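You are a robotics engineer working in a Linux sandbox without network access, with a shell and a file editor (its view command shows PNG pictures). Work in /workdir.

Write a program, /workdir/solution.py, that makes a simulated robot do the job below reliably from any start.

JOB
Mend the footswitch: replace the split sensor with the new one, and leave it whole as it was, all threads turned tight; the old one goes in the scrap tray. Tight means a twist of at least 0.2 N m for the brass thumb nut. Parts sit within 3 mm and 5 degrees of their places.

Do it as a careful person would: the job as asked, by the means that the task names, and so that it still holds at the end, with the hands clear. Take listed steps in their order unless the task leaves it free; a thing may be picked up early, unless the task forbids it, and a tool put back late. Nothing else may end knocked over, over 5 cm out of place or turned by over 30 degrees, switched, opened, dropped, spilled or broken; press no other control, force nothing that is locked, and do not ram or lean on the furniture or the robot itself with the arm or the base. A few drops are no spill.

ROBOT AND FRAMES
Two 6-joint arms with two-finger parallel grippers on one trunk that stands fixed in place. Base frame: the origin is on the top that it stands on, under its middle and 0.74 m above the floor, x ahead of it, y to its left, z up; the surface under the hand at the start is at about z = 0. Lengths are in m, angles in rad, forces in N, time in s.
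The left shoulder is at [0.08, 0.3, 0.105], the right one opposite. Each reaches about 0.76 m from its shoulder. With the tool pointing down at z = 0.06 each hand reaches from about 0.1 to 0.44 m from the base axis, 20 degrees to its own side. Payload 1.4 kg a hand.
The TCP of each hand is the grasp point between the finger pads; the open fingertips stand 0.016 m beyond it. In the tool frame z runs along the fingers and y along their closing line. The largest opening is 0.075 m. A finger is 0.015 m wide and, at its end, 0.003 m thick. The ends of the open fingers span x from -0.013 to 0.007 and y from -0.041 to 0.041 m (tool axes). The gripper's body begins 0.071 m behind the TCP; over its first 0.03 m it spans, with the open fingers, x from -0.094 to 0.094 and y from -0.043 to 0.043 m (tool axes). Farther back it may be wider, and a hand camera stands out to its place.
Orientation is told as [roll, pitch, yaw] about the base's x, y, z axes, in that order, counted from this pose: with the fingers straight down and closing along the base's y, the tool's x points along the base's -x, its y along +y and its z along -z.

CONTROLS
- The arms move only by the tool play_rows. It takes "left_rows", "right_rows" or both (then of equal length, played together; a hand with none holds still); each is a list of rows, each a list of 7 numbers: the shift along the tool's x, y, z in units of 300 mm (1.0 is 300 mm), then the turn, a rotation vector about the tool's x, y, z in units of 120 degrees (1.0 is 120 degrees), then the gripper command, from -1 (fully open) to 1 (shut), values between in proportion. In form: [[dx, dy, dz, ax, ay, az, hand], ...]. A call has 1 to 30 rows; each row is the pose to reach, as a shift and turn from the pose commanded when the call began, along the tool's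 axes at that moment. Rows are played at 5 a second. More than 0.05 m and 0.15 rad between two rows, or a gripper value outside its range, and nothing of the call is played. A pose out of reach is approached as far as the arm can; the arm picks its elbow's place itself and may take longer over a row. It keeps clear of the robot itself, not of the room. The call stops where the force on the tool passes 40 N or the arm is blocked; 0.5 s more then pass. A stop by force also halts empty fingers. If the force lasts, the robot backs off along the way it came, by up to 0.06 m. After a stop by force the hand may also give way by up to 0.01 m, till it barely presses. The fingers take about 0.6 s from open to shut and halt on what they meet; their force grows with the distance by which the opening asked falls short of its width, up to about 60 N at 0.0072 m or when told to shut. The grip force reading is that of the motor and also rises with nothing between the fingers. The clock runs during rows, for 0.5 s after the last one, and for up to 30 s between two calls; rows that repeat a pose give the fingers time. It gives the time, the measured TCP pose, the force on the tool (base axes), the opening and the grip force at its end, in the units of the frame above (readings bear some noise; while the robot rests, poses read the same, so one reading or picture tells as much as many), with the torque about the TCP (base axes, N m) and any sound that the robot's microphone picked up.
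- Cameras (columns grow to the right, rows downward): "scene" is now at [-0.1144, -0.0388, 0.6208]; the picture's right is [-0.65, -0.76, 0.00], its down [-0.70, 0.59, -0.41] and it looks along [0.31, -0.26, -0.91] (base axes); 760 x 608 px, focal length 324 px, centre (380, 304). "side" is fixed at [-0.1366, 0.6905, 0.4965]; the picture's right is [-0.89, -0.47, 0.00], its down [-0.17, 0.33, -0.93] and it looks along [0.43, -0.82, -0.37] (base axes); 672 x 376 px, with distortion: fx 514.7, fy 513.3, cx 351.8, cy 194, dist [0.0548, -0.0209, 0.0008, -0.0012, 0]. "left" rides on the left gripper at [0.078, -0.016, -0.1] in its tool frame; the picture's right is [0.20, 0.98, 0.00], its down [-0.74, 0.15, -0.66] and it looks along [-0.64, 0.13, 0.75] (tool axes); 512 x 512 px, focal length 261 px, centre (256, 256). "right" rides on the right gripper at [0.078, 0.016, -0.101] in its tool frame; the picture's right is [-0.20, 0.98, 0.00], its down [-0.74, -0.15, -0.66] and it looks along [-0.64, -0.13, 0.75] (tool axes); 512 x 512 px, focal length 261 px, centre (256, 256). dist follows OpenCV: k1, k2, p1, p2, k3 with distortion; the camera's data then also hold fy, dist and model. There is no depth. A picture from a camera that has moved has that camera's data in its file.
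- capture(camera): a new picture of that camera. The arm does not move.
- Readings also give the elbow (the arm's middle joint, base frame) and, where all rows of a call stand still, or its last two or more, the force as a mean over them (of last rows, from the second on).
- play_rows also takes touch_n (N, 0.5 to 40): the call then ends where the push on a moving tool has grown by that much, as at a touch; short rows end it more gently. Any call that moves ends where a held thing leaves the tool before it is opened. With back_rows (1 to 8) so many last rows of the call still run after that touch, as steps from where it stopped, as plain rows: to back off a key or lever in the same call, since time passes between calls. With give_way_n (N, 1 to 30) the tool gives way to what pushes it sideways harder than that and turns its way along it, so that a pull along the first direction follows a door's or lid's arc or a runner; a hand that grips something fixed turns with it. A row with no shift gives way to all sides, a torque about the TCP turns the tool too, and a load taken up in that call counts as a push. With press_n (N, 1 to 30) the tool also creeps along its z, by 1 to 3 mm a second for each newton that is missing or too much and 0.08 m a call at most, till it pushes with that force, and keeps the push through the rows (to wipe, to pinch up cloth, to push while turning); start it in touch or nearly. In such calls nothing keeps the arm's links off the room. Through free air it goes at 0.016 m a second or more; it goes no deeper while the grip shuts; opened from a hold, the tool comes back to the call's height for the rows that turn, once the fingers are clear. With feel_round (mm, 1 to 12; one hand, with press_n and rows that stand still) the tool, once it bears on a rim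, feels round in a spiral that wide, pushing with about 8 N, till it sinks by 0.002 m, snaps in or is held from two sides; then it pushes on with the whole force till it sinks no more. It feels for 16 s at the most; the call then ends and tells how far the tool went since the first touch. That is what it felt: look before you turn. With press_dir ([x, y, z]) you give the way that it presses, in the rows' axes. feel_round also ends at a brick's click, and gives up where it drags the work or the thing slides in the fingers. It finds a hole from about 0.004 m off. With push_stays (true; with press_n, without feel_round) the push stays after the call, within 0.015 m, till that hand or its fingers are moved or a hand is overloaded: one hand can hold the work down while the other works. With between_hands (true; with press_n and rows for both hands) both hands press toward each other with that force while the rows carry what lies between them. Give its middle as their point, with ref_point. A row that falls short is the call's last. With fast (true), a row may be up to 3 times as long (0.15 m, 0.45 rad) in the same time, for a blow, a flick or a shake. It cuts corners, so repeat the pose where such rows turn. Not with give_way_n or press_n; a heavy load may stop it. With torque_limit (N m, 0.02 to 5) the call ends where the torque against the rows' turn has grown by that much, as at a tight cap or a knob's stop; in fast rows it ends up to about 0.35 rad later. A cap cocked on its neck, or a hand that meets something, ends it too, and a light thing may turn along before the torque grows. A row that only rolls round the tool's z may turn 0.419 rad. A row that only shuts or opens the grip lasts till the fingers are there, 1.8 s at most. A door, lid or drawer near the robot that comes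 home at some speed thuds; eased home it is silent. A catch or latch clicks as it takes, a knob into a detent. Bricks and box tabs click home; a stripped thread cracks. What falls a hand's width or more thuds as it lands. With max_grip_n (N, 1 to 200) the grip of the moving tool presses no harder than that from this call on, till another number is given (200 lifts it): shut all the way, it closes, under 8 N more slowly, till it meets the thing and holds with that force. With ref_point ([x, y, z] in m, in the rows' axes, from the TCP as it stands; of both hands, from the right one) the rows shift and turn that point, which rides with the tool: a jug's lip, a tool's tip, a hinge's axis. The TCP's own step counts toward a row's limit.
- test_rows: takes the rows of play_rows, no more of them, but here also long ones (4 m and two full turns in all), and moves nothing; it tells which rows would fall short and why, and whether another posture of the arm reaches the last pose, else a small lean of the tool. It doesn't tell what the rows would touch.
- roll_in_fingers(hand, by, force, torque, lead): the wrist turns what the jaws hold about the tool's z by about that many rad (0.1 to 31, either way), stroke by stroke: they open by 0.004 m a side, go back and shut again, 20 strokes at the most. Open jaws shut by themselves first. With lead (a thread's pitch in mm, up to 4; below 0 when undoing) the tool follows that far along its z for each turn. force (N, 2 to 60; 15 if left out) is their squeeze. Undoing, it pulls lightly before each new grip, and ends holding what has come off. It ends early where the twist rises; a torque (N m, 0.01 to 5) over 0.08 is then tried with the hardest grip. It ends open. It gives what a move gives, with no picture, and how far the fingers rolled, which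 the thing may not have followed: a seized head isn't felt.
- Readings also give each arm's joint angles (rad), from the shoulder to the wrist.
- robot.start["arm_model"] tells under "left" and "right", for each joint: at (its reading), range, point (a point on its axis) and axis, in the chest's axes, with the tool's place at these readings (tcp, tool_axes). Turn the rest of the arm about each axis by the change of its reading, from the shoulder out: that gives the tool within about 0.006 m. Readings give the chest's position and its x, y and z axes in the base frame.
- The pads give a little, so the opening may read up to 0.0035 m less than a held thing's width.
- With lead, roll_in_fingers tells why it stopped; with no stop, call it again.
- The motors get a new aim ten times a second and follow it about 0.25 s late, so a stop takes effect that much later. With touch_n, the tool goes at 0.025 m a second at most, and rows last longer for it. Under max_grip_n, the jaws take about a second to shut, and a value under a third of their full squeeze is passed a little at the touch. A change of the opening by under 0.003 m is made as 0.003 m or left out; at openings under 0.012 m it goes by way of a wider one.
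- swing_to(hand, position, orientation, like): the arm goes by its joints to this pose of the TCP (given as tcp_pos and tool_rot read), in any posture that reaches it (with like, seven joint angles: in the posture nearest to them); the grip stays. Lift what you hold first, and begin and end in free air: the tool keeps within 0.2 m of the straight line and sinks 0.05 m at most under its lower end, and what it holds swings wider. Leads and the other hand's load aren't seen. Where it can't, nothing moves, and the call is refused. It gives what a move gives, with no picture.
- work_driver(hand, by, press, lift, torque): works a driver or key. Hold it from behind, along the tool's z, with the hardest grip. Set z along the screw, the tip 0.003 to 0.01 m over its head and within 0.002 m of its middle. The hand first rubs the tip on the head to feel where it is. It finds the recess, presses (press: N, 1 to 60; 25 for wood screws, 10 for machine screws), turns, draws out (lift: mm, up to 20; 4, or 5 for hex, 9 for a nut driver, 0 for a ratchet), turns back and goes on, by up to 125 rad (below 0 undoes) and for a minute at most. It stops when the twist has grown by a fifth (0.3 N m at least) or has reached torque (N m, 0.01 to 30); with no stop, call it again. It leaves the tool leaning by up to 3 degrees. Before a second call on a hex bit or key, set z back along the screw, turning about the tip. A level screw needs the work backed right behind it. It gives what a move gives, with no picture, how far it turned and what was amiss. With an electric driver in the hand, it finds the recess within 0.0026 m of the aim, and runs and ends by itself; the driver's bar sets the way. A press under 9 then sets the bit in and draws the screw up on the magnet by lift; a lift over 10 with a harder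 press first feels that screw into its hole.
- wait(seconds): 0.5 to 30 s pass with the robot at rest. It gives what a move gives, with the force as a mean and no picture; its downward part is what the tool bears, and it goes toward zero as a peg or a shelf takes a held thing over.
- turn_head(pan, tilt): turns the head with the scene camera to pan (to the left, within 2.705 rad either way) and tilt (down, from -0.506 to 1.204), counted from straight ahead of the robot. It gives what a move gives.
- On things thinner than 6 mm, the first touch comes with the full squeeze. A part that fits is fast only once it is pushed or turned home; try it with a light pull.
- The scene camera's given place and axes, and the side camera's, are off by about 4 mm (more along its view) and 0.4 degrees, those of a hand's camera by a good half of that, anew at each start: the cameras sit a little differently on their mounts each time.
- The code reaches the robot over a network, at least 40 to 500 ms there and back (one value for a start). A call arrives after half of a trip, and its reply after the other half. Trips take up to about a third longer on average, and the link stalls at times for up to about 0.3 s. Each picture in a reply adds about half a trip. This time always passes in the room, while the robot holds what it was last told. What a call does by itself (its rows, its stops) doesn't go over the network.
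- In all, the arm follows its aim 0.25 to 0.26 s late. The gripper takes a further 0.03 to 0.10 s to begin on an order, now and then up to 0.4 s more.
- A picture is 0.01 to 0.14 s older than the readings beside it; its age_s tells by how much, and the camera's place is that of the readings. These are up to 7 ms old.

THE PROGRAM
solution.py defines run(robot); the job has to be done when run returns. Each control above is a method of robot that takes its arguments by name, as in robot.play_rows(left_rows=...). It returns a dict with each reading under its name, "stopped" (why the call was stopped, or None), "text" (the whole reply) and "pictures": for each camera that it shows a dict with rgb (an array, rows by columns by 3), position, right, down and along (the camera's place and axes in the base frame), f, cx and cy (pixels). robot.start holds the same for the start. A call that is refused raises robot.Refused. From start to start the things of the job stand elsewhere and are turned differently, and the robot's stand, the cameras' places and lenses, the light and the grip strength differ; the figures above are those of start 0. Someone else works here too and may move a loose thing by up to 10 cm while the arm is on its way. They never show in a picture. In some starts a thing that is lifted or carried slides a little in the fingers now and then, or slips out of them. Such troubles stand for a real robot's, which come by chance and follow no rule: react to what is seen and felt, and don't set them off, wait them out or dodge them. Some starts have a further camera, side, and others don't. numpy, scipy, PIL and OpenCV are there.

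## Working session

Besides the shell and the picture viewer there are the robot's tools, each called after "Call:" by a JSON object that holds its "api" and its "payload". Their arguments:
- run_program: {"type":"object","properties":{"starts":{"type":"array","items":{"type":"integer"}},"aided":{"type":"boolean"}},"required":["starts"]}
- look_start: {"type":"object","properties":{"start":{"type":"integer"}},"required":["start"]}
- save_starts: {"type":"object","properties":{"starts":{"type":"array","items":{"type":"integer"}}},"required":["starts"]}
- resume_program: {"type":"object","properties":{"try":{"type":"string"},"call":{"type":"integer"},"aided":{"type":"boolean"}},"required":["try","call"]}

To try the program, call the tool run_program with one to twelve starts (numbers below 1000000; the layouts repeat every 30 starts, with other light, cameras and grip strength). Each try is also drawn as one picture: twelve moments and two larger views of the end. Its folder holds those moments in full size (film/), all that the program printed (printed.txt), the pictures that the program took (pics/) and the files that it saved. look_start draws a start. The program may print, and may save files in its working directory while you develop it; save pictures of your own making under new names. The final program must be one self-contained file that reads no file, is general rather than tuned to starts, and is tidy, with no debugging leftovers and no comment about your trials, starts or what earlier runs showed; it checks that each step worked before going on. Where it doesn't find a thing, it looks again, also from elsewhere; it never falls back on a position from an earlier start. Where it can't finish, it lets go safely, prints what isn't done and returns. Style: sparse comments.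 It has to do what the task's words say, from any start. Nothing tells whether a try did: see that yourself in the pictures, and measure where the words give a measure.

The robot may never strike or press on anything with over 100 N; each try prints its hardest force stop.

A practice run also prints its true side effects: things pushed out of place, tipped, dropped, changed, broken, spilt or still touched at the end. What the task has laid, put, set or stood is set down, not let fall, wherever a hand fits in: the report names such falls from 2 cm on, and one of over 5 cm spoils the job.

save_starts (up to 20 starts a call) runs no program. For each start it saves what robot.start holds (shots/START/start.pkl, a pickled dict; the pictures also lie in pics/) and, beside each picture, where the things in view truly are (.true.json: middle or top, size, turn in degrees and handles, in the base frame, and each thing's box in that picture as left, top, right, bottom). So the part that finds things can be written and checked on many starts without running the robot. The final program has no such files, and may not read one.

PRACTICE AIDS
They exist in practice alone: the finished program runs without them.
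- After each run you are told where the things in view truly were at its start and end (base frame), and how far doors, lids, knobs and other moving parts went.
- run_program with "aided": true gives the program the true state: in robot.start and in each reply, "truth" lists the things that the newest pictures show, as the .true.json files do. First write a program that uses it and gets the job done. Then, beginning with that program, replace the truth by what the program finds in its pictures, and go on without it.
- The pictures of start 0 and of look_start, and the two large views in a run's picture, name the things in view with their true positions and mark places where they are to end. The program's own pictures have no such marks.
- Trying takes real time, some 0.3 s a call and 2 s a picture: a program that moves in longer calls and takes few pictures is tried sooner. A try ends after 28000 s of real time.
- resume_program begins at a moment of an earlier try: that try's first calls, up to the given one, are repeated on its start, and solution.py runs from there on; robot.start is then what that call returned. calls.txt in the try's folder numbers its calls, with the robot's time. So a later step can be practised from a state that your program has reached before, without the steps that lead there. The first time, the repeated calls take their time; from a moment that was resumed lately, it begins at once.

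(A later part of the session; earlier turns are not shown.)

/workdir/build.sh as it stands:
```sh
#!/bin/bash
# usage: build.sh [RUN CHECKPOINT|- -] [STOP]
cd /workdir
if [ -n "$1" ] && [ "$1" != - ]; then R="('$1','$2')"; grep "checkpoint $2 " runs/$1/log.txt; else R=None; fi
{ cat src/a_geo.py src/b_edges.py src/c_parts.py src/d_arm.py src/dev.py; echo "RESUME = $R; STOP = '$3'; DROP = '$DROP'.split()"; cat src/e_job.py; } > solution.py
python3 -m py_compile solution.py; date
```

Call:
{"api": "run_program", "payload": {"starts": [108,131,113,160], "aided": true}}

```text
start 108: the program ran to its end; ended at 1028 s after 557 calls; force stops 0; side effects: none; picture: runs/041_start108/film.png
truly, at the start (base frame, m): sensor middle [0.249, 0.412, 0.008], turned 37.0 degrees; red pressure bar middle [0.207, 0.06, 0.037], turned -90.0 degrees; brass thumb nut middle [0.207, 0.157, 0.039], turned -90.0 degrees; brass thumb nut middle [0.207, -0.037, 0.039], turned -90.0 degrees; split sensor middle [0.207, 0.06, 0.019], turned -90.0 degrees; scrap tray top [0.204, -0.195, 0.004], turned -88.0 degrees; footswitch leaflet middle [0.433, -0.245, 0.133], turned -75.0 degrees; teal t-shirt middle [0.48, 0.184, 0.046], its own corners (two of the hem, then the upper outer ends) [[0.579, 0.141, 0.002], [0.547, 0.16, 0.002], [0.577, 0.223, 0.031], [0.576, 0.21, 0.004]], the middle of its top edge [0.422, 0.205, 0.079], 13% lying open; scrap tray middle [0.204, -0.195, 0.014], turned -88.0 degrees; blue lead middle [0.294, -0.545, 0.003]; blue jack plug middle [0.167, -0.523, 0.007], turned 94.0 degrees; green lead middle [0.294, 0.57, 0.003]; sensor mount middle [0.207, 0.06, 0.022], turned -90.0 degrees; blue jack plug middle [0.167, -0.567, 0.007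], turned -94.0 degrees; green jack plug middle [0.167, 0.548, 0.007], turned -101.0 degrees; empty drink can middle [0.002, -0.12, 0.058], turned -15.0 degrees
truly, at the end (base frame, m): sensor middle [0.207, 0.061, 0.019], turned -90.0 degrees; red pressure bar middle [0.206, 0.06, 0.037], turned -90.0 degrees; brass thumb nut middle [0.207, 0.157, 0.039], turned 139.0 degrees; brass thumb nut middle [0.207, -0.037, 0.039], turned -158.0 degrees; split sensor middle [0.205, -0.197, 0.012], turned -90.0 degrees; scrap tray top [0.204, -0.195, 0.004], turned -88.0 degrees; footswitch leaflet middle [0.433, -0.245, 0.133], turned -75.0 degrees; blue jack plug middle [0.167, -0.523, 0.007], turned 94.0 degrees; blue lead middle [0.294, -0.545, 0.003]; scrap tray middle [0.204, -0.195, 0.014], turned -88.0 degrees; green lead middle [0.294, 0.57, 0.003]; green jack plug middle [0.167, 0.548, 0.007], turned -101.0 degrees; blue jack plug middle [0.167, -0.567, 0.007], turned -94.0 degrees; green jack plug middle [0.167, 0.592, 0.007], turned -111.0 degrees; teal t-shirt middle [0.48, 0.184, 0.045], its own corners (two of the hem, then the upper outer ends) [[0.579, 0.141, 0.002], [0.547, 0.16, 0.002], [0.577, 0.223, 0.031], [0.576, 0.21, 0.004]], the middle of its top edge [0.421, 0.205, 0.078], 13% lying open; yellow jack plug middle [0.167, 0.618, 0.007], turned -114.0 degrees
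MISHAP the left nut slipped out
MISHAP the left nut had fallen over
MISHAP the right nut slipped out
MISHAP the right nut slipped out
MISHAP the right nut had fallen over
MISHAP the right nut had fallen over
MISHAP the right nut had fallen over
MISHAP the left nut slipped out
MISHAP the right nut slipped out

start 131: the program ran to its end; ended at 815 s after 437 calls; force stops 0; side effects: none; picture: runs/041_start131/film.png
truly, at the start (base frame, m): sensor middle [0.224, 0.315, 0.008], turned 4.0 degrees; red pressure bar middle [0.207, 0.06, 0.037], turned -90.0 degrees; brass thumb nut middle [0.207, 0.157, 0.039], turned -90.0 degrees; brass thumb nut middle [0.207, -0.037, 0.039], turned -90.0 degrees; split sensor middle [0.207, 0.06, 0.019], turned -90.0 degrees; scrap tray top [0.204, -0.206, 0.004], turned -97.0 degrees; teal t-shirt middle [0.48, 0.184, 0.046], its own corners (two of the hem, then the upper outer ends) [[0.579, 0.141, 0.002], [0.547, 0.16, 0.002], [0.577, 0.223, 0.031], [0.576, 0.21, 0.004]], the middle of its top edge [0.422, 0.205, 0.079], 13% lying open; scrap tray middle [0.204, -0.206, 0.014], turned -97.0 degrees; footswitch leaflet middle [0.423, -0.142, 0.133], turned -88.0 degrees; blue lead middle [0.294, -0.545, 0.003]; blue jack plug middle [0.167, -0.523, 0.007], turned 94.0 degrees; green lead middle [0.294, 0.57, 0.003]; blue jack plug middle [0.167, -0.567, 0.007], turned -94.0 degrees; sensor mount middle [0.207, 0.06, 0.022], turned -90.0 degrees; green jack plug middle [0.167, 0.548, 0.007], turned -101.0 degrees; empty drink can middle [0.002, -0.12, 0.058], turned -15.0 degrees
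truly, at the end (base frame, m): sensor middle [0.207, 0.061, 0.019], turned -90.0 degrees; red pressure bar middle [0.206, 0.06, 0.037], turned -90.0 degrees; brass thumb nut middle [0.206, 0.157, 0.039], turned 8.0 degrees; brass thumb nut middle [0.207, -0.037, 0.039], turned 108.0 degrees; split sensor middle [0.207, -0.205, 0.012], turned -89.0 degrees; scrap tray top [0.204, -0.206, 0.004], turned -97.0 degrees; scrap tray middle [0.204, -0.206, 0.014], turned -97.0 degrees; blue lead middle [0.294, -0.545, 0.003]; blue jack plug middle [0.167, -0.523, 0.007], turned 94.0 degrees; green lead middle [0.294, 0.57, 0.003]; footswitch leaflet middle [0.423, -0.142, 0.133], turned -88.0 degrees; blue jack plug middle [0.167, -0.567, 0.007], turned -94.0 degrees; yellow lead middle [0.294, 0.64, 0.003]; teal t-shirt middle [0.48, 0.184, 0.046], its own corners (two of the hem, then the upper outer ends) [[0.579, 0.141, 0.002], [0.547, 0.16, 0.002], [0.577, 0.223, 0.031], [0.576, 0.21, 0.004]], the middle of its top edge [0.422, 0.205, 0.079], 13% lying open; sensor mount middle [0.206, 0.06, 0.022], turned -90.0 degrees; empty drink can middle [0.002, -0.12, 0.058], turned -15.0 degrees
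MISHAP the left nut slipped out
MISHAP the left nut slipped out
MISHAP the left nut had fallen over
MISHAP the right nut slipped out
MISHAP the right nut is on its stud
MISHAP the left nut slipped out
MISHAP the right nut slipped out

start 113: the program ran to its end; ended at 931 s after 583 calls; force stops 0; side effects: none; picture: runs/041_start113/film.png
truly, at the start (base frame, m): sensor middle [0.211, 0.354, 0.008], turned 16.0 degrees; red pressure bar middle [0.207, 0.06, 0.037], turned -90.0 degrees; brass thumb nut middle [0.207, 0.157, 0.039], turned -90.0 degrees; brass thumb nut middle [0.207, -0.037, 0.039], turned -90.0 degrees; split sensor middle [0.207, 0.06, 0.019], turned -90.0 degrees; scrap tray top [0.21, -0.224, 0.004], turned -78.0 degrees; footswitch leaflet middle [0.496, -0.238, 0.133], turned -91.0 degrees; teal t-shirt middle [0.48, 0.184, 0.046], its own corners (two of the hem, then the upper outer ends) [[0.579, 0.141, 0.002], [0.547, 0.16, 0.002], [0.577, 0.223, 0.031], [0.576, 0.21, 0.004]], the middle of its top edge [0.422, 0.205, 0.079], 13% lying open; scrap tray middle [0.21, -0.224, 0.014], turned -78.0 degrees; blue lead middle [0.294, -0.545, 0.003]; green lead middle [0.294, 0.57, 0.003]; sensor mount middle [0.207, 0.06, 0.022], turned -90.0 degrees; blue jack plug middle [0.167, -0.523, 0.007], turned 94.0 degrees; green jack plug middle [0.167, 0.548, 0.007], turned -101.0 degrees; blue jack plug middle [0.167, -0.567, 0.007], turned -94.0 degrees; yellow lead middle [0.294, 0.64, 0.003]
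truly, at the end (base frame, m): sensor middle [0.207, 0.06, 0.019], turned 90.0 degrees; red pressure bar middle [0.207, 0.061, 0.037], turned -90.0 degrees; brass thumb nut middle [0.207, 0.157, 0.039], turned -21.0 degrees; brass thumb nut middle [0.206, -0.037, 0.039], turned 36.0 degrees; split sensor middle [0.212, -0.229, 0.012], turned -78.0 degrees; scrap tray top [0.211, -0.224, 0.004], turned -78.0 degrees; scrap tray middle [0.211, -0.224, 0.014], turned -78.0 degrees; blue lead middle [0.294, -0.545, 0.003]; blue jack plug middle [0.167, -0.523, 0.007], turned 94.0 degrees; green jack plug middle [0.167, 0.548, 0.007], turned -101.0 degrees; green lead middle [0.294, 0.57, 0.003]; footswitch leaflet middle [0.496, -0.238, 0.133], turned -91.0 degrees; blue jack plug middle [0.167, -0.567, 0.007], turned -94.0 degrees; green jack plug middle [0.167, 0.592, 0.007], turned -111.0 degrees; yellow jack plug middle [0.167, 0.618, 0.007], turned -114.0 degrees; yellow lead middle [0.294, 0.64, 0.003]
MISHAP the left nut slipped out
MISHAP the left nut slipped out
MISHAP the left nut had fallen over
MISHAP the right nut slipped out
MISHAP the right nut had fallen over
MISHAP the left nut slipped out
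MISHAP the left nut slipped out
MISHAP the right nut slipped out
MISHAP the fingers missed the right nut
MISHAP the fingers missed the right nut
MISHAP the fingers missed the right nut
MISHAP the fingers missed the right nut
MISHAP the right nut had fallen over

start 160: the program ran to its end; ended at 684 s after 430 calls; force stops 0; side effects: none; picture: runs/041_start160/film.png
truly, at the start (base frame, m): sensor middle [0.25, 0.032, 0.008], turned -33.0 degrees; red pressure bar middle [0.257, -0.29, 0.037], turned -90.0 degrees; brass thumb nut middle [0.257, -0.193, 0.039], turned -90.0 degrees; brass thumb nut middle [0.257, -0.387, 0.039], turned -90.0 degrees; split sensor middle [0.257, -0.29, 0.019], turned -90.0 degrees; scrap tray top [0.227, -0.577, 0.004], turned -77.0 degrees; yellow lead middle [0.344, 0.29, 0.003]; red lead middle [0.344, 0.36, 0.003]; green lead middle [0.344, 0.22, 0.003]; sensor mount middle [0.257, -0.29, 0.022], turned -90.0 degrees; teal t-shirt middle [0.53, -0.166, 0.046], its own corners (two of the hem, then the upper outer ends) [[0.629, -0.209, 0.002], [0.597, -0.19, 0.002], [0.627, -0.127, 0.031], [0.626, -0.14, 0.004]], the middle of its top edge [0.472, -0.145, 0.079], 13% lying open; yellow jack plug middle [0.217, 0.312, 0.007], turned -96.0 degrees; yellow jack plug middle [0.217, 0.268, 0.007], turned -114.0 degrees; red jack plug middle [0.217, 0.338, 0.007], turned -95.0 degrees; green jack plug middle [0.217, 0.242, 0.007], turned -111.0 degrees; red jack plug middle [0.217, 0.382, 0.007], turned -95.0 degrees
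truly, at the end (base frame, m): sensor middle [0.256, -0.289, 0.019], turned -90.0 degrees; red pressure bar middle [0.255, -0.29, 0.037], turned -90.0 degrees; brass thumb nut middle [0.256, -0.193, 0.039], turned -97.0 degrees; brass thumb nut middle [0.256, -0.387, 0.039], turned -95.0 degrees; split sensor middle [0.229, -0.575, 0.012], turned -77.0 degrees; scrap tray top [0.227, -0.577, 0.004], turned -77.0 degrees; yellow lead middle [0.344, 0.29, 0.003]; red lead middle [0.344, 0.36, 0.003]; sensor mount middle [0.256, -0.29, 0.022], turned -90.0 degrees; green lead middle [0.344, 0.22, 0.003]; yellow jack plug middle [0.217, 0.312, 0.007], turned -96.0 degrees; yellow jack plug middle [0.217, 0.268, 0.007], turned -114.0 degrees; red jack plug middle [0.217, 0.338, 0.007], turned -95.0 degrees; green jack plug middle [0.217, 0.242, 0.007], turned -111.0 degrees; red jack plug middle [0.217, 0.382, 0.007], turned -95.0 degrees; green jack plug middle [0.217, 0.198, 0.007], turned -101.0 degrees
MISHAP the left nut slipped out
MISHAP the left nut had fallen over
MISHAP the right nut slipped out
MISHAP the left nut slipped out
MISHAP the left nut slipped out
MISHAP the left nut is on its stud
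MISHAP the right nut slipped out
```

```bash
cd /workdir && DROP="bar sensor" ./build.sh - - && grep -n "^RESUME" solution.py
```

```text
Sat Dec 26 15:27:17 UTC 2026
939:RESUME = None; STOP = ''; DROP = 'bar sensor'.split()
```

Call:
{"api": "run_program", "payload": {"starts": [108,138,113,178,160,104], "aided": true}}

```text
start 108: the program ran to its end; ended at 686 s after 319 calls; force stops 0; side effects: none; picture: runs/042_start108/film.png
truly, at the start (base frame, m): sensor middle [0.249, 0.412, 0.008], turned 37.0 degrees; red pressure bar middle [0.207, 0.06, 0.037], turned -90.0 degrees; brass thumb nut middle [0.207, 0.157, 0.039], turned -90.0 degrees; brass thumb nut middle [0.207, -0.037, 0.039], turned -90.0 degrees; split sensor middle [0.207, 0.06, 0.019], turned -90.0 degrees; scrap tray top [0.204, -0.195, 0.004], turned -88.0 degrees; footswitch leaflet middle [0.433, -0.245, 0.133], turned -75.0 degrees; teal t-shirt middle [0.48, 0.184, 0.046], its own corners (two of the hem, then the upper outer ends) [[0.579, 0.141, 0.002], [0.547, 0.16, 0.002], [0.577, 0.223, 0.031], [0.576, 0.21, 0.004]], the middle of its top edge [0.422, 0.205, 0.079], 13% lying open; scrap tray middle [0.204, -0.195, 0.014], turned -88.0 degrees; blue lead middle [0.294, -0.545, 0.003]; blue jack plug middle [0.167, -0.523, 0.007], turned 94.0 degrees; green lead middle [0.294, 0.57, 0.003]; sensor mount middle [0.207, 0.06, 0.022], turned -90.0 degrees; blue jack plug middle [0.167, -0.567, 0.007], turned -94.0 degrees; green jack plug middle [0.167, 0.548, 0.007], turned -101.0 degrees; empty drink can middle [0.002, -0.12, 0.058], turned -15.0 degrees
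truly, at the end (base frame, m): sensor middle [0.249, 0.318, 0.01], turned -89.0 degrees; red pressure bar middle [0.294, 0.102, 0.01], turned -90.0 degrees; brass thumb nut middle [0.244, 0.172, 0.018], turned -29.0 degrees; brass thumb nut middle [0.244, -0.048, 0.018], turned -115.0 degrees; split sensor middle [0.204, -0.197, 0.012], turned -86.0 degrees; scrap tray top [0.204, -0.195, 0.004], turned -88.0 degrees; footswitch leaflet middle [0.433, -0.245, 0.133], turned -75.0 degrees; blue jack plug middle [0.167, -0.523, 0.007], turned 94.0 degrees; scrap tray middle [0.204, -0.195, 0.014], turned -88.0 degrees; blue lead middle [0.294, -0.545, 0.003]; green lead middle [0.294, 0.57, 0.003]; green jack plug middle [0.167, 0.548, 0.007], turned -101.0 degrees; blue jack plug middle [0.167, -0.567, 0.007], turned -94.0 degrees; green jack plug middle [0.167, 0.592, 0.007], turned -111.0 degrees; teal t-shirt middle [0.48, 0.184, 0.046], its own corners (two of the hem, then the upper outer ends) [[0.579, 0.141, 0.002], [0.547, 0.16, 0.002], [0.577, 0.223, 0.031], [0.576, 0.21, 0.004]], the middle of its top edge [0.422, 0.205, 0.079], 13% lying open; yellow jack plug middle [0.167, 0.618, 0.007], turned -114.0 degrees
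MISHAP the bar slipped out
MISHAP the split sensor slipped out
MISHAP the new sensor slipped out
MISHAP the new sensor slipped out
MISHAP the new sensor slipped out
MISHAP the new sensor slipped out
MISHAP the fingers missed the new sensor
MISHAP the fingers missed the new sensor
MISHAP the fingers missed the new sensor
MISHAP the left arm was stopped
MISHAP the left arm was stopped
MISHAP the left arm was stopped
MISHAP the left arm was stopped
MISHAP the left arm was stopped
Stopped: the left arm was stopped. Not done: fit the new sensor; put back the bar; put back and tighten the left nut; put back and tighten the right nut.

start 138: the program ran to its end; ended at 1147 s after 589 calls; force stops 1, the hardest at 40 N; side effects: none; picture: runs/042_start138/film.png
truly, at the start (base frame, m): sensor middle [0.249, 0.412, 0.008], turned 37.0 degrees; red pressure bar middle [0.207, 0.06, 0.037], turned -90.0 degrees; brass thumb nut middle [0.207, 0.157, 0.039], turned -90.0 degrees; brass thumb nut middle [0.207, -0.037, 0.039], turned -90.0 degrees; split sensor middle [0.207, 0.06, 0.019], turned -90.0 degrees; scrap tray top [0.204, -0.195, 0.004], turned -88.0 degrees; footswitch leaflet middle [0.433, -0.245, 0.133], turned -75.0 degrees; teal t-shirt middle [0.48, 0.184, 0.046], its own corners (two of the hem, then the upper outer ends) [[0.579, 0.141, 0.002], [0.547, 0.16, 0.002], [0.577, 0.223, 0.031], [0.576, 0.21, 0.004]], the middle of its top edge [0.422, 0.205, 0.079], 13% lying open; scrap tray middle [0.204, -0.195, 0.014], turned -88.0 degrees; blue lead middle [0.294, -0.545, 0.003]; blue jack plug middle [0.167, -0.523, 0.007], turned 94.0 degrees; green lead middle [0.294, 0.57, 0.003]; sensor mount middle [0.207, 0.06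, 0.022], turned -90.0 degrees; blue jack plug middle [0.167, -0.567, 0.007], turned -94.0 degrees; empty drink can middle [0.002, -0.12, 0.058], turned -15.0 degrees; green jack plug middle [0.167, 0.548, 0.007], turned -101.0 degrees
truly, at the end (base frame, m): sensor middle [0.207, 0.06, 0.019], turned -90.0 degrees; red pressure bar middle [0.206, 0.061, 0.037], turned -90.0 degrees; brass thumb nut middle [0.206, 0.157, 0.039], turned -62.0 degrees; brass thumb nut middle [0.207, -0.037, 0.039], turned -139.0 degrees; split sensor middle [0.205, -0.207, 0.012], turned -89.0 degrees; scrap tray top [0.204, -0.195, 0.004], turned -88.0 degrees; footswitch leaflet middle [0.433, -0.245, 0.133], turned -76.0 degrees; blue jack plug middle [0.167, -0.523, 0.007], turned 94.0 degrees; blue lead middle [0.294, -0.545, 0.003]; scrap tray middle [0.204, -0.195, 0.014], turned -88.0 degrees; green lead middle [0.294, 0.57, 0.003]; green jack plug middle [0.167, 0.548, 0.007], turned -101.0 degrees; blue jack plug middle [0.167, -0.567, 0.007], turned -94.0 degrees; green jack plug middle [0.167, 0.592, 0.007], turned -111.0 degrees; teal t-shirt middle [0.48, 0.184, 0.044], its own corners (two of the hem, then the upper outer ends) [[0.579, 0.141, 0.002], [0.547, 0.16, 0.002], [0.577, 0.224, 0.031], [0.577, 0.21, 0.004]], the middle of its top edge [0.414, 0.207, 0.07], 13% lying open; yellow jack plug middle [0.167, 0.618, 0.007], turned -114.0 degrees
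MISHAP the bar slipped out
MISHAP the bar had fallen over
MISHAP the left arm was stopped
MISHAP the left arm was stopped
MISHAP the left arm was stopped
MISHAP the left arm was stopped
MISHAP the left arm was stopped
MISHAP the left arm was stopped
MISHAP the left arm was stopped
MISHAP the bar had fallen over
MISHAP the split sensor slipped out
MISHAP the new sensor slipped out
MISHAP the new sensor had fallen over
MISHAP the bar slipped out

start 113: the program ran to its end; ended at 765 s after 482 calls; force stops 0; side effects: none; picture: runs/042_start113/film.png
truly, at the start (base frame, m): sensor middle [0.211, 0.354, 0.008], turned 16.0 degrees; red pressure bar middle [0.207, 0.06, 0.037], turned -90.0 degrees; brass thumb nut middle [0.207, 0.157, 0.039], turned -90.0 degrees; brass thumb nut middle [0.207, -0.037, 0.039], turned -90.0 degrees; split sensor middle [0.207, 0.06, 0.019], turned -90.0 degrees; scrap tray top [0.21, -0.224, 0.004], turned -78.0 degrees; footswitch leaflet middle [0.496, -0.238, 0.133], turned -91.0 degrees; teal t-shirt middle [0.48, 0.184, 0.046], its own corners (two of the hem, then the upper outer ends) [[0.579, 0.141, 0.002], [0.547, 0.16, 0.002], [0.577, 0.223, 0.031], [0.576, 0.21, 0.004]], the middle of its top edge [0.422, 0.205, 0.079], 13% lying open; scrap tray middle [0.21, -0.224, 0.014], turned -78.0 degrees; blue lead middle [0.294, -0.545, 0.003]; green lead middle [0.294, 0.57, 0.003]; sensor mount middle [0.207, 0.06, 0.022], turned -90.0 degrees; blue jack plug middle [0.167, -0.523, 0.007], turned 94.0 degrees; green jack plug middle [0.167, 0.548, 0.007], turned -101.0 degrees; blue jack plug middle [0.167, -0.567, 0.007], turned -94.0 degrees; yellow lead middle [0.294, 0.64, 0.003]
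truly, at the end (base frame, m): sensor middle [0.206, 0.06, 0.019], turned -90.0 degrees; red pressure bar middle [0.206, 0.061, 0.037], turned -90.0 degrees; brass thumb nut middle [0.206, 0.157, 0.039], turned -67.0 degrees; brass thumb nut middle [0.206, -0.037, 0.039], turned 99.0 degrees; split sensor middle [0.209, -0.224, 0.014], turned -78.0 degrees; scrap tray top [0.21, -0.224, 0.004], turned -78.0 degrees; scrap tray middle [0.21, -0.224, 0.014], turned -78.0 degrees; blue lead middle [0.294, -0.545, 0.003]; blue jack plug middle [0.167, -0.523, 0.007], turned 94.0 degrees; green jack plug middle [0.167, 0.548, 0.007], turned -101.0 degrees; green lead middle [0.294, 0.57, 0.003]; footswitch leaflet middle [0.496, -0.238, 0.133], turned -91.0 degrees; blue jack plug middle [0.167, -0.567, 0.007], turned -94.0 degrees; green jack plug middle [0.167, 0.592, 0.007], turned -111.0 degrees; yellow jack plug middle [0.167, 0.618, 0.007], turned -114.0 degrees; yellow lead middle [0.294, 0.64, 0.003]
MISHAP the bar slipped out
MISHAP the bar had fallen over
MISHAP the bar had fallen over
MISHAP the split sensor slipped out
MISHAP the split sensor slipped out
MISHAP the new sensor slipped out
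MISHAP the bar slipped out
MISHAP the bar slipped out
MISHAP the bar slipped out

start 178: the program ran to its end; ended at 692 s after 366 calls; force stops 0; side effects: none; picture: runs/042_start178/film.png
truly, at the start (base frame, m): sensor middle [0.271, 0.031, 0.008], turned -35.0 degrees; red pressure bar middle [0.257, -0.29, 0.037], turned -90.0 degrees; brass thumb nut middle [0.257, -0.193, 0.039], turned -90.0 degrees; brass thumb nut middle [0.257, -0.387, 0.039], turned -90.0 degrees; split sensor middle [0.257, -0.29, 0.019], turned -90.0 degrees; scrap tray top [0.21, -0.554, 0.004], turned -93.0 degrees; yellow lead middle [0.344, 0.29, 0.003]; red lead middle [0.344, 0.36, 0.003]; green lead middle [0.344, 0.22, 0.003]; sensor mount middle [0.257, -0.29, 0.022], turned -90.0 degrees; teal t-shirt middle [0.53, -0.166, 0.046], its own corners (two of the hem, then the upper outer ends) [[0.629, -0.209, 0.002], [0.597, -0.19, 0.002], [0.627, -0.127, 0.031], [0.626, -0.14, 0.004]], the middle of its top edge [0.472, -0.145, 0.079], 13% lying open; yellow jack plug middle [0.217, 0.312, 0.007], turned -96.0 degrees; yellow jack plug middle [0.217, 0.268, 0.007], turned -114.0 degrees; red jack plug middle [0.217, 0.338, 0.007], turned -95.0 degrees; green jack plug middle [0.217, 0.242, 0.007], turned -111.0 degrees; red jack plug middle [0.217, 0.382, 0.007], turned -95.0 degrees
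truly, at the end (base frame, m): sensor middle [0.301, -0.03, 0.01], turned -87.0 degrees; red pressure bar middle [0.338, -0.252, 0.01], turned -90.0 degrees; brass thumb nut middle [0.299, -0.179, 0.018], turned -117.0 degrees; brass thumb nut middle [0.292, -0.4, 0.018], turned -116.0 degrees; split sensor middle [0.188, -0.586, 0.012], turned -86.0 degrees; scrap tray top [0.189, -0.582, 0.004], turned -87.0 degrees; yellow lead middle [0.344, 0.29, 0.003]; sensor mount middle [0.257, -0.29, 0.022], turned -90.0 degrees; red lead middle [0.344, 0.36, 0.003]; green lead middle [0.344, 0.22, 0.003]; yellow jack plug middle [0.217, 0.312, 0.007], turned -96.0 degrees; yellow jack plug middle [0.217, 0.268, 0.007], turned -114.0 degrees; red jack plug middle [0.217, 0.338, 0.007], turned -95.0 degrees; green jack plug middle [0.217, 0.242, 0.007], turned -111.0 degrees; red jack plug middle [0.217, 0.382, 0.007], turned -95.0 degrees; green jack plug middle [0.217, 0.198, 0.007], turned -101.0 degrees
MISHAP the bar slipped out
MISHAP the bar had fallen over
MISHAP the bar had fallen over
MISHAP the split sensor slipped out
MISHAP the new sensor slipped out
MISHAP the new sensor slipped out
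MISHAP the new sensor slipped out
MISHAP the fingers missed the new sensor
MISHAP the new sensor slipped out
MISHAP the new sensor slipped out
MISHAP the new sensor slipped out
MISHAP the new sensor slipped out
MISHAP the new sensor slipped out
MISHAP the new sensor slipped out
MISHAP the new sensor slipped out
MISHAP the fingers missed the new sensor
Stopped: the fingers missed the new sensor. Not done: fit the new sensor; put back the bar; put back and tighten the left nut; put back and tighten the right nut.

start 160: the program ran to its end; ended at 662 s after 333 calls; force stops 0; side effects: none; picture: runs/042_start160/film.png
truly, at the start (base frame, m): sensor middle [0.25, 0.032, 0.008], turned -33.0 degrees; red pressure bar middle [0.257, -0.29, 0.037], turned -90.0 degrees; brass thumb nut middle [0.257, -0.193, 0.039], turned -90.0 degrees; brass thumb nut middle [0.257, -0.387, 0.039], turned -90.0 degrees; split sensor middle [0.257, -0.29, 0.019], turned -90.0 degrees; scrap tray top [0.227, -0.577, 0.004], turned -77.0 degrees; yellow lead middle [0.344, 0.29, 0.003]; red lead middle [0.344, 0.36, 0.003]; green lead middle [0.344, 0.22, 0.003]; sensor mount middle [0.257, -0.29, 0.022], turned -90.0 degrees; teal t-shirt middle [0.53, -0.166, 0.046], its own corners (two of the hem, then the upper outer ends) [[0.629, -0.209, 0.002], [0.597, -0.19, 0.002], [0.627, -0.127, 0.031], [0.626, -0.14, 0.004]], the middle of its top edge [0.472, -0.145, 0.079], 13% lying open; yellow jack plug middle [0.217, 0.312, 0.007], turned -96.0 degrees; yellow jack plug middle [0.217, 0.268, 0.007], turned -114.0 degrees; red jack plug middle [0.217, 0.338, 0.007], turned -95.0 degrees; green jack plug middle [0.217, 0.242, 0.007], turned -111.0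 degrees; red jack plug middle [0.217, 0.382, 0.007], turned -95.0 degrees
truly, at the end (base frame, m): sensor middle [0.255, -0.289, 0.021], turned -90.0 degrees; red pressure bar middle [0.342, -0.248, 0.01], turned -89.0 degrees; brass thumb nut middle [0.291, -0.185, 0.018], turned -115.0 degrees; brass thumb nut middle [0.292, -0.399, 0.018], turned -79.0 degrees; split sensor middle [0.23, -0.572, 0.012], turned -77.0 degrees; scrap tray top [0.227, -0.578, 0.004], turned -77.0 degrees; yellow lead middle [0.344, 0.29, 0.003]; red lead middle [0.344, 0.36, 0.003]; sensor mount middle [0.256, -0.29, 0.022], turned -90.0 degrees; green lead middle [0.344, 0.22, 0.003]; yellow jack plug middle [0.217, 0.312, 0.007], turned -96.0 degrees; yellow jack plug middle [0.217, 0.268, 0.007], turned -114.0 degrees; red jack plug middle [0.217, 0.338, 0.007], turned -95.0 degrees; green jack plug middle [0.217, 0.242, 0.007], turned -111.0 degrees; red jack plug middle [0.217, 0.382, 0.007], turned -95.0 degrees; green jack plug middle [0.217, 0.198, 0.007], turned -101.0 degrees
MISHAP the bar slipped out
MISHAP the split sensor slipped out
MISHAP the new sensor slipped out
MISHAP the fingers missed the new sensor
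MISHAP the new sensor slipped out
MISHAP the new sensor slipped out
MISHAP the new sensor slipped out
MISHAP the new sensor slipped out
MISHAP the new sensor slipped out
MISHAP the fingers missed the new sensor
MISHAP the new sensor slipped out
MISHAP the new sensor slipped out
MISHAP the new sensor slipped out
MISHAP the new sensor slipped out
Stopped: the new sensor slipped out. Not done: fit the new sensor; put back the bar; put back and tighten the left nut; put back and tighten the right nut.

start 104: the program ran to its end; ended at 692 s after 404 calls; force stops 0; side effects: none; picture: runs/042_start104/film.png
truly, at the start (base frame, m): sensor middle [0.252, -0.057, 0.008], turned -97.0 degrees; red pressure bar middle [0.257, -0.29, 0.037], turned -90.0 degrees; brass thumb nut middle [0.257, -0.193, 0.039], turned -90.0 degrees; brass thumb nut middle [0.257, -0.387, 0.039], turned -90.0 degrees; split sensor middle [0.257, -0.29, 0.019], turned -90.0 degrees; scrap tray top [0.259, -0.574, 0.004], turned -91.0 degrees; yellow lead middle [0.344, 0.29, 0.003]; red lead middle [0.344, 0.36, 0.003]; green lead middle [0.344, 0.22, 0.003]; sensor mount middle [0.257, -0.29, 0.022], turned -90.0 degrees; teal t-shirt middle [0.53, -0.166, 0.046], its own corners (two of the hem, then the upper outer ends) [[0.629, -0.209, 0.002], [0.597, -0.19, 0.002], [0.627, -0.127, 0.031], [0.626, -0.14, 0.004]], the middle of its top edge [0.472, -0.145, 0.079], 13% lying open; yellow jack plug middle [0.217, 0.312, 0.007], turned -96.0 degrees; yellow jack plug middle [0.217, 0.268, 0.007], turned -114.0 degrees; red jack plug middle [0.217, 0.338, 0.007], turned -95.0 degrees; green jack plug middle [0.217, 0.242, 0.007], turned -111.0 degrees; red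 jack plug middle [0.217, 0.382, 0.007], turned -95.0 degrees
truly, at the end (base frame, m): sensor middle [0.256, -0.289, 0.019], turned -90.0 degrees; red pressure bar middle [0.255, -0.289, 0.037], turned -90.0 degrees; brass thumb nut middle [0.256, -0.193, 0.039], turned -155.0 degrees; brass thumb nut middle [0.257, -0.387, 0.039], turned -146.0 degrees; split sensor middle [0.26, -0.578, 0.012], turned -90.0 degrees; scrap tray top [0.259, -0.574, 0.004], turned -91.0 degrees; yellow lead middle [0.344, 0.29, 0.003]; sensor mount middle [0.256, -0.29, 0.022], turned -90.0 degrees; red lead middle [0.344, 0.36, 0.003]; green lead middle [0.344, 0.22, 0.003]; yellow jack plug middle [0.217, 0.312, 0.007], turned -96.0 degrees; yellow jack plug middle [0.217, 0.268, 0.007], turned -114.0 degrees; red jack plug middle [0.217, 0.338, 0.007], turned -95.0 degrees; green jack plug middle [0.217, 0.242, 0.007], turned -111.0 degrees; red jack plug middle [0.217, 0.382, 0.007], turned -95.0 degrees; green jack plug middle [0.217, 0.198, 0.007], turned -101.0 degrees
MISHAP the bar slipped out
MISHAP the split sensor slipped out
MISHAP the split sensor slipped out
MISHAP the new sensor slipped out
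MISHAP the bar slipped out
```

```bash
cd /workdir && cat lg.sh; grep -n "MISHAP\|DROP\|checkpoint" runs/042_start160/log.txt | head -40
```

```text
#!/bin/bash
# usage: lg.sh RUN [from-regex] [lines] : compact log
sed -n "/${2:-.}/,\$p" runs/$1/log.txt | grep -v "^  refine\|^  sight\|^  pic [0-9]* $\|^    \|^  File\|^Traceback\|^$" | sed 's/aim-q \[[^]]*\] //; s/ play / /; s/{.fast.: True}/fast/' | cut -c1-${W:-190} | head -${3:-80}
16:=== checkpoint survey call 8 sim 17.2 real 38
86:=== checkpoint undo0 call 48 sim 108.6 real 206
156:=== checkpoint undo1 call 88 sim 203.7 real 385
184:DROP bar [66.6 30.2 48.8|-0.3 -0.3 0.0]
186:MISHAP the bar slipped out
356:=== checkpoint baroff call 143 sim 264.3 real 496
384:DROP split sensor [-14.6 -172.4 49.3|0.1 -0.4 7.6]
386:MISHAP the split sensor slipped out
1138:=== checkpoint scrap call 176 sim 321.4 real 616
1167:DROP new sensor [-2.1 143.6 50.2|-0.5 -0.6 26.1]
1169:MISHAP the new sensor slipped out
2124:MISHAP the fingers missed the new sensor
2611:MISHAP the new sensor slipped out
3100:MISHAP the new sensor slipped out
3605:MISHAP the new sensor slipped out
4090:MISHAP the new sensor slipped out
4808:MISHAP the new sensor slipped out
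5295:MISHAP the fingers missed the new sensor
6014:MISHAP the new sensor slipped out
6500:MISHAP the new sensor slipped out
7218:MISHAP the new sensor slipped out
7705:MISHAP the new sensor slipped out
```

```bash
cd /workdir && W=230 ./lg.sh 042_start160 "DROP new" 75
```

```text
DROP new sensor [-2.1 143.6 50.2|-0.5 -0.6 26.1]
  340s r 7  [-2.0 113.3 73.1|0.5 -0.9 -69.0] w27.7 F [1.0, 1.1, 0.4] M -0.05 G 0.1  
MISHAP the new sensor slipped out
opening, pace=0.03 if apart(self.where(), T) > 0.008 else 0.015)
<run_path>.Mishap: the new sensor slipped out
  341s r 1  [-2.2 112.8 73.0|0.5 -0.9 -69.0] w40.7 F [0.0, 0.8, 0.4] M -0.04 G 0.1  
  342s r 1  [-5.1 111.6 80.2|-0.0 -0.9 -69.0] w40.7 F [0.3, -0.3, -1.7] M 0.01 G 0.0  
  343s r 1  [-14.4 137.6 88.2|0.2 0.0 -68.7] w43.7 F [-0.9, -1.6, -0.2] M 0.05 G 0.1  
  pic 53 sensor [0.243, -0.132, 0.024] yaw -50.0 tilt 90 z [0.0, 0.048]
  spot new sensor [-0.1 139.2 10.2|0.0 0.0 36.0] 0.58
  spot new sensor [-12.1 157.2 10.2|0.0 0.0 36.0] 0.73
  gold [0. 0.]
  split [-20.1 166.2 20.1|-67.8 -77.4 106.8] 0.72
  gold [0. 0.]
  352s r 5  [-22.8 168.1 90.5|-0.3 -11.3 -50.3] w43.7 F [-0.6, -1.9, -1.6] M -0.03 G 0.0  
  pic 54 sensor [0.243, -0.132, 0.024] yaw -50.0 tilt 90 z [0.0, 0.048]
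  spot new sensor [-5.1 147.0 12.2|0.0 0.0 40.0] 0.79
  spot new sensor [-3.1 145.0 12.2|0.0 0.0 40.0] 0.79
  gold [0. 3.]
  split [-24.1 173.8 27.4|-83.2 -76.0 122.6] 0.7
  gold [0. 0.]
  361s r 3  [-27.3 177.7 57.1|0.2 -13.6 -50.5] w43.7 F [1.9, 1.3, 0.2] M 0.07 G 0.0  
  pic 55 sensor [0.243, -0.132, 0.024] yaw -50.0 tilt 90 z [0.0, 0.048]
  spot new sensor [-14.9 162.3 19.6|0.0 0.0 36.0] 0.67
  split [-12.8 160.5 28.8|-80.0 -77.2 119.0] 0.58
  gold [0.   3.76]
  369s r 3  [-28.7 176.4 76.7|0.2 -13.6 -50.7] w43.7 F [0.6, 0.0, -0.8] M 0.05 G 0.0  
  370s r 1  [-13.3 163.7 78.8|0.7 -12.6 -50.9] w43.7 F [0.4, 1.2, 1.2] M -0.03 G 0.1  
  371s r 2  [-15.3 163.6 58.2|0.2 -12.6 -50.8] w43.7 F [0.2, -1.0, 0.7] M 0.04 G 0.0  
  pic 56 sensor [0.243, -0.132, 0.024] yaw -50.0 tilt 90 z [0.0, 0.048]
  spot new sensor [-7.7 153.1 20.9|0.0 0.0 36.0] 0.71
  gold [0.   3.48]
  split [-13.6 160.4 32.5|5.3 -79.7 31.8] 0.65
  gold [0.   2.71]
  379s r 3  [-13.1 161.6 43.7|0.0 1.0 -52.9] w43.7 F [0.7, 1.9, 1.1] M -0.03 G 0.0  
  380s r 1  [-13.6 160.5 42.5|-0.1 1.0 -53.0] w15.6 F [0.2, 0.6, 1.3] M 0.01 G 5.0  
  381s r 1  [-13.7 160.5 42.5|-0.1 1.0 -53.0] w37.6 F [0.0, 1.5, 1.1] M -0.03 G 0.2  
  382s r 3  [-13.5 161.5 28.4|0.0 1.0 -52.9] w37.6 F [0.9, 0.1, 0.7] M -0.01 G 0.0  
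  383s r 1  [-13.7 161.8 28.3|0.1 0.9 -52.8] w15.6 F [0.2, 0.3, 0.1] M -0.03 G 5.3  
MISHAP the fingers missed the new sensor
<run_path>.Mishap: the fingers missed the new sensor
  384s r 1  [-13.9 161.2 27.1|-0.2 1.0 -52.9] w37.6 F [-0.7, 0.0, 0.3] M -0.01 G 0.1  
  386s r 5  [-15.3 160.6 80.5|-0.2 1.3 -52.6] w37.6 F [0.3, 1.1, -1.2] M -0.02 G 0.0  
  387s r 2  [-14.8 159.4 100.5|-0.1 0.8 -53.3] w43.7 F [0.4, 0.3, -0.1] M 0.02 G 0.0  
  pic 57 sensor [0.244, -0.131, 0.024] yaw -52.0 tilt 90 z [0.0, 0.048]
  spot new sensor [-9.7 158.5 24.5|0.0 0.0 36.0] 0.73
  gold [0. 2.]
  split [-10.8 158.2 24.4|-88.4 -79.3 125.8] 0.83
  gold [0.   2.71]
  394s r 4  [-11.9 160.1 54.4|-0.1 -10.7 -52.3] w43.7 F [1.0, -0.4, 0.5] M 0.02 G 0.1  
  pic 58 sensor [0.244, -0.131, 0.024] yaw -52.0 tilt 90 z [0.0, 0.048]
  spot new sensor [-3.8 147.0 16.5|0.0 0.0 36.0] 0.76
  gold [0.   3.22]
  split [-10.7 157.4 22.0|-89.4 -78.5 127.1] 0.79
  gold [0.  5.5]
  404s r 3  [-12.0 158.9 34.0|-0.4 -11.2 -52.0] w43.7 F [1.3, 0.8, 1.3] M -0.02 G 0.0  
  405s r 1  [-12.8 158.9 32.4|-0.2 -11.6 -51.7] w15.6 F [0.7, -0.2, 1.9] M -0.04 G 5.0  
  406s r 1  [-12.9 159.1 32.4|-0.4 -11.5 -51.9] w37.6 F [-0.1, -1.0, -0.2] M 0.0 G 0.0  
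  408s r 3  [-14.0 158.9 18.6|-0.5 -11.5 -51.9] w37.6 F [-0.9, -1.0, 0.4] M 0.01 G 0.1  
  409s r 1  [-13.4 159.4 17.8|-0.5 -11.3 -51.9] w16.0 F [-0.3, 0.0, 1.9] M -0.05 G 5.7  
  410s r 2  [-15.6 159.9 25.4|-0.8 -11.4 -51.6] w15.6 F [-0.4, -0.6, -0.9] M 0.03 G 5.1  
MISHAP the new sensor slipped out
 ~~~~~~~~~^^^^^
<run_path>.Mishap: the new sensor slipped out
  411s r 1  [-15.0 160.2 26.8|-0.6 -11.3 -51.7] w32.7 F [-0.2, 0.0, -1.4] M 0.02 G 0.0  
  412s r 5  [-14.4 159.2 80.2|-0.5 -11.3 -52.0] w32.7 F [-0.7, -0.1, -1.2] M 0.01 G 0.0  
  414s r 2  [-12.5 157.2 84.6|-0.0 -0.1 -52.1] w43.7 F [0.9, 0.9, 0.2] M -0.05 G 0.1  
  pic 59 sensor [0.242, -0.132, 0.024] yaw -52.0 tilt 90 z [0.0, 0.048]
  spot new sensor [-4.0 142.5 0.0|0.0 0.0 36.0] 0.87
  gold [0.   2.09]
  split [-12.7 157.3 24.6|-86.2 -79.6 123.4] 0.83
  gold [0.  2.1]
  425s r 2  [-13.0 159.8 53.4|0.0 -10.1 -52.9] w43.7 F [0.6, 0.5, 0.9] M 0.02 G 0.1  
  pic 60 sensor [0.242, -0.132, 0.024] yaw -52.0 tilt 90 z [0.0, 0.048]
  spot new sensor [-5.8 146.1 16.8|0.0 0.0 36.0] 0.77
```

```bash
cd /workdir && grep -n "MISHAP\|DROP\|checkpoint" runs/042_start138/log.txt | head -40; W=260 ./lg.sh 042_start138 "DROP bar" 70
```

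```text
16:=== checkpoint survey call 8 sim 18.6 real 38
85:=== checkpoint undo0 call 47 sim 108.6 real 199
154:=== checkpoint undo1 call 86 sim 201.3 real 373
180:DROP bar [25.1 9.7 52.7|-0.4 -0.4 0.1]
182:MISHAP the bar slipped out
528:MISHAP the bar had fallen over
705:MISHAP the left arm was stopped
884:MISHAP the left arm was stopped
1064:MISHAP the left arm was stopped
1244:MISHAP the left arm was stopped
1424:MISHAP the left arm was stopped
1604:MISHAP the left arm was stopped
1784:MISHAP the left arm was stopped
2061:MISHAP the bar had fallen over
2119:=== checkpoint baroff call 233 sim 447.3 real 1445
2159:DROP split sensor [-1.0 -59.1 50.3|0.1 0.4 0.8]
2161:MISHAP the split sensor slipped out
8496:=== checkpoint scrap call 334 sim 766.2 real 2007
8539:DROP new sensor [12.0 91.9 48.7|-0.3 -0.6 32.6]
8541:MISHAP the new sensor slipped out
8834:MISHAP the new sensor had fallen over
8939:=== checkpoint new call 411 sim 862.6 real 2181
8966:DROP bar [-2.6 -0.5 48.1|-0.3 0.1 -0.0]
8968:MISHAP the bar slipped out
9122:=== checkpoint baron call 452 sim 902.5 real 2255
9249:=== checkpoint nut0 call 516 sim 1017.7 real 2491
9364:=== checkpoint nut1 call 586 sim 1141.0 real 2750
DROP bar [25.1 9.7 52.7|-0.4 -0.4 0.1]
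  215s l 2  [44.9 50.1 78.6|0.1 -0.3 -90.1] w20.5 F [-0.6, 0.7, 0.6] M 0.08 G 0.0  
MISHAP the bar slipped out
ove(T, opening, pace=0.03 if apart(self.where(), T) > 0.008 else 0.015)
<run_path>.Mishap: the bar slipped out
  216s l 1  [44.8 50.3 78.5|-0.0 -0.1 -90.1] w33.5 F [-1.0, 1.8, -0.1] M 0.0 G 0.1  
  217s l 1  [43.9 49.7 91.2|-0.2 0.2 -90.1] w36.4 F [-0.9, 2.0, -1.4] M -0.04 G 0.0  
  pic 27 red pressure bar [0.232, 0.065, 0.026] yaw -90.0 tilt 130 z [0.01, 0.042]
  spot bar [22.7 10.6 10.2|0.0 0.0 0.0] 0.43
  spot bar [22.7 4.6 10.2|0.0 0.0 0.0] 0.44
  tumbled [750.76  22.74 660.19] 2970.1 0.44 [24.89  3.52 18.76] 0.0102
  222s l 1  [23.7 31.7 92.7|0.1 -0.3 -90.2] w36.4 F [-1.1, 1.3, 0.0] M 0.02 G 0.0  
  pic 28 red pressure bar [0.232, 0.065, 0.026] yaw -90.0 tilt 130 z [0.01, 0.042]
  spot bar [22.9 -0.5 10.2|0.0 0.0 0.0] 0.92
  227s l 3  [22.4 37.9 53.4|-0.1 0.0 -89.9] w36.4 F [-0.8, 0.5, 1.3] M 0.06 G 0.1  
  pic 29 red pressure bar [0.232, 0.065, 0.026] yaw -90.0 tilt 130 z [0.01, 0.042]
  spot bar [23.3 1.4 10.2|0.0 0.0 0.0] 0.94
  231s l 2  [19.9 36.9 42.7|-0.2 0.0 -90.1] w36.4 F [-0.2, 2.3, 5.1] M -0.04 G 0.2  
  232s l 1  [18.8 37.2 51.4|0.1 -0.3 -89.7] w7.2 F [-0.7, -0.2, 14.3] M 0.07 G 35.2  
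  234s l 1  [17.3 37.6 52.2|-0.3 -0.4 -89.6] w6.1 F [-1.3, -0.5, 14.2] M 0.07 G 28.3  
  236s l 5  [13.5 38.1 57.2|-0.9 0.2 -89.5] w4.7 F [0.8, -0.1, -2.3] M -0.01 G 16.8  
  238s l 5  [16.7 39.9 86.9|-0.5 -0.1 -89.4] w4.7 F [-0.9, -0.1, -1.9] M -0.02 G 16.9  
  pic 30 red pressure bar [0.23, 0.066, 0.064] yaw -89.0 tilt 90 z [0.051, 0.077]
  held [-6.1 1.6 16.6|-0.4 0.3 0.3] 0.06 [22.9 9.8 44.6|0.1 0.3 0.2]
  pic 31 red pressure bar [0.23, 0.066, 0.064] yaw -89.0 tilt 90 z [0.051, 0.077]
  tumbled [998.21  16.05  57.68] 1006.54 0 [31.52  4.88 22.37] 0.0102
  242s l 1  [16.1 39.2 88.6|-0.6 -0.0 -89.6] w4.7 F [0.2, -0.7, -0.4] M 0.01 G 16.5  
  244s l 8  [109.7 252.9 88.3|-0.8 -0.0 -94.4] w4.7 F [-2.7, -0.4, -2.2] M 0.05 G 16.4  
  245s l 1  [108.9 250.4 61.1|-0.7 -0.1 -94.3] w4.7 F [1.9, -0.1, -1.5] M -0.02 G 16.8  
  246s l 1  [108.2 251.7 50.3|-0.6 -0.2 -94.3] w4.7 F [-0.5, 0.0, -0.1] M 0.03 G 16.5  
  247s l 1  [107.8 250.1 43.7|-1.0 -0.7 -94.7] w4.7 F [-0.4, -0.1, -1.1] M -0.03 G 16.8  
  247s l 1  [108.5 250.7 38.8|-0.8 -0.2 -94.7] w4.7 F [-1.0, -0.2, 0.2] M 0.01 G 16.4  
  248s l 1  [108.3 250.5 34.5|-0.8 -0.6 -94.5] w4.7 F [0.2, 0.1, -0.3] M 0.01 G 16.3  
  249s l 1  [109.1 250.4 32.5|-0.7 -0.2 -94.7] w4.7 F [1.0, -0.3, 2.9] M 0.01 G 17.0  
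  250s l 1  [109.1 251.2 31.8|-0.7 -0.4 -94.4] w4.7 F [0.1, -1.8, 6.5] M -0.06 G 16.6  
  251s l 1  [111.4 251.1 30.1|0.1 -0.4 -94.5] w24.8 F [0.1, -0.4, 1.1] M -0.01 G 0.2  
  252s l 5  [109.7 251.7 79.9|-0.3 -0.2 -94.6] w24.8 F [-1.3, 0.1, -0.8] M 0.03 G 0.0  
  253s l 1  [116.8 247.2 86.2|-0.0 0.0 -94.7] w24.8 F [-1.3, 1.3, -0.2] M -0.03 G 0.0  
MISHAP the bar had fallen over
<run_path>.Mishap: the bar had fallen over
  254s l 1  [117.0 247.5 86.2|0.1 0.0 -94.9] w37.8 F [-1.3, 0.4, 0.2] M 0.01 G 0.0  
  255s l 1  [117.2 248.4 85.2|0.1 -0.1 -94.7] w37.8 F [1.0, -0.6, 1.4] M 0.02 G 0.1  
  pic 32 red pressure bar [0.327, 0.276, 0.01] yaw -94.0 tilt 117 z [-0.006, 0.026]
  spot bar [119.0 216.0 0.0|0.0 0.0 176.0] 0.7
  tumbled [ 897.06  -61.29 -437.63] 3741.52 0.48 [120.38 215.59   6.39] 0.0
  261s l 3  [121.6 242.8 42.9|-0.0 -0.1 -94.4] w37.8 F [0.3, 0.7, 1.0] M -0.04 G 0.1  
  spot mount [0.0 0.0 0.0|0.0 0.0 0.0] 0.06
  pic 33 red pressure bar [0.327, 0.276, 0.01] yaw -94.0 tilt 117 z [-0.006, 0.026]
  spot bar [118.4 213.6 0.0|0.0 0.0 176.0] 0.71
  tumbled [ 894.61  -63.8  -442.26] 5567.51 0.48 [119.85 213.98   6.68] 0.0
  266s l 2  [120.6 241.6 26.4|-0.1 -0.3 -94.4] w37.8 F [0.9, 0.1, 1.8] M -0.01 G 0.0  
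  268s l 1  [114.9 243.1 32.7|-1.3 0.5 -94.3] w4.7 F [0.2, -0.9, 0.7] M 0.03 G 26.2 stopped in row 1 (left hand): the held thing left the tool; the commanded pose is now the measured one ['stopped in row 1 (left hand): the held thing left the tool; the command
  269s l 0 restart [114.8 243.2 32.8|-1.3 0.5 -94.3] w4.7 F [-1.0, 0.1, 0.0] M 0.0 G 25.9  
MISHAP the left arm was stopped
<run_path>.Mishap: the left arm was stopped
  270s l 1  [114.5 243.2 32.9|-1.4 0.6 -94.3] w37.8 F [0.6, -1.0, -0.6] M 0.0 G 0.0  
  271s l 4  [113.6 243.5 79.9|-1.7 0.6 -94.3] w37.8 F [-0.2, -0.2, -1.7] M -0.01 G 0.0  
  272s l 1  [121.0 242.0 83.6|-0.1 -0.0 -94.2] w37.8 F [-2.3, 0.2, -1.9] M 0.03 G 0.0  
  pic 34 red pressure bar [0.331, 0.276, 0.01] yaw -94.0 tilt 117 z [-0.006, 0.026]
  spot bar [121.8 212.0 0.0|0.0 0.0 176.0] 0.71
  tumbled [ 891.46  -63.05 -448.68] 4088.98 0.5 [124.49 215.73   5.92] 0.0
  278s l 4  [126.4 244.5 40.8|0.0 -0.1 -93.9] w37.8 F [0.5, -0.7, 0.6] M -0.02 G 0.1  
  spot mount [0.0 2.0 0.0|0.0 0.0 0.0] 0.06
  pic 35 red pressure bar [0.331, 0.276, 0.01] yaw -94.0 tilt 117 z [-0.006, 0.026]
  spot bar [122.5 215.7 0.0|0.0 0.0 176.0] 0.71
  tumbled [ 897.93  -59.74 -436.06] 5802.58 0.44 [124.29 216.01   7.09] 0.0
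  284s l 2  [125.6 242.3 26.0|-0.3 -0.2 -94.2] w37.8 F [0.0, -0.1, 0.7] M 0.0 G 0.1  
  286s l 1  [124.8 244.8 32.7|0.3 0.6 -93.9] w5.0 F [0.3, -0.6, 0.6] M 0.03 G 0.3 stopped in row 1 (left hand): the held thing left the tool; the commanded pose is now the measured one ['stopped in row 1 (left hand): the held thing left the tool; the commanded
  287s l 0 restart [124.8 245.2 32.8|0.3 0.6 -93.9] w5.0 F [0.6, 0.8, 0.4] M 0.02 G 0.5  
MISHAP the left arm was stopped
```

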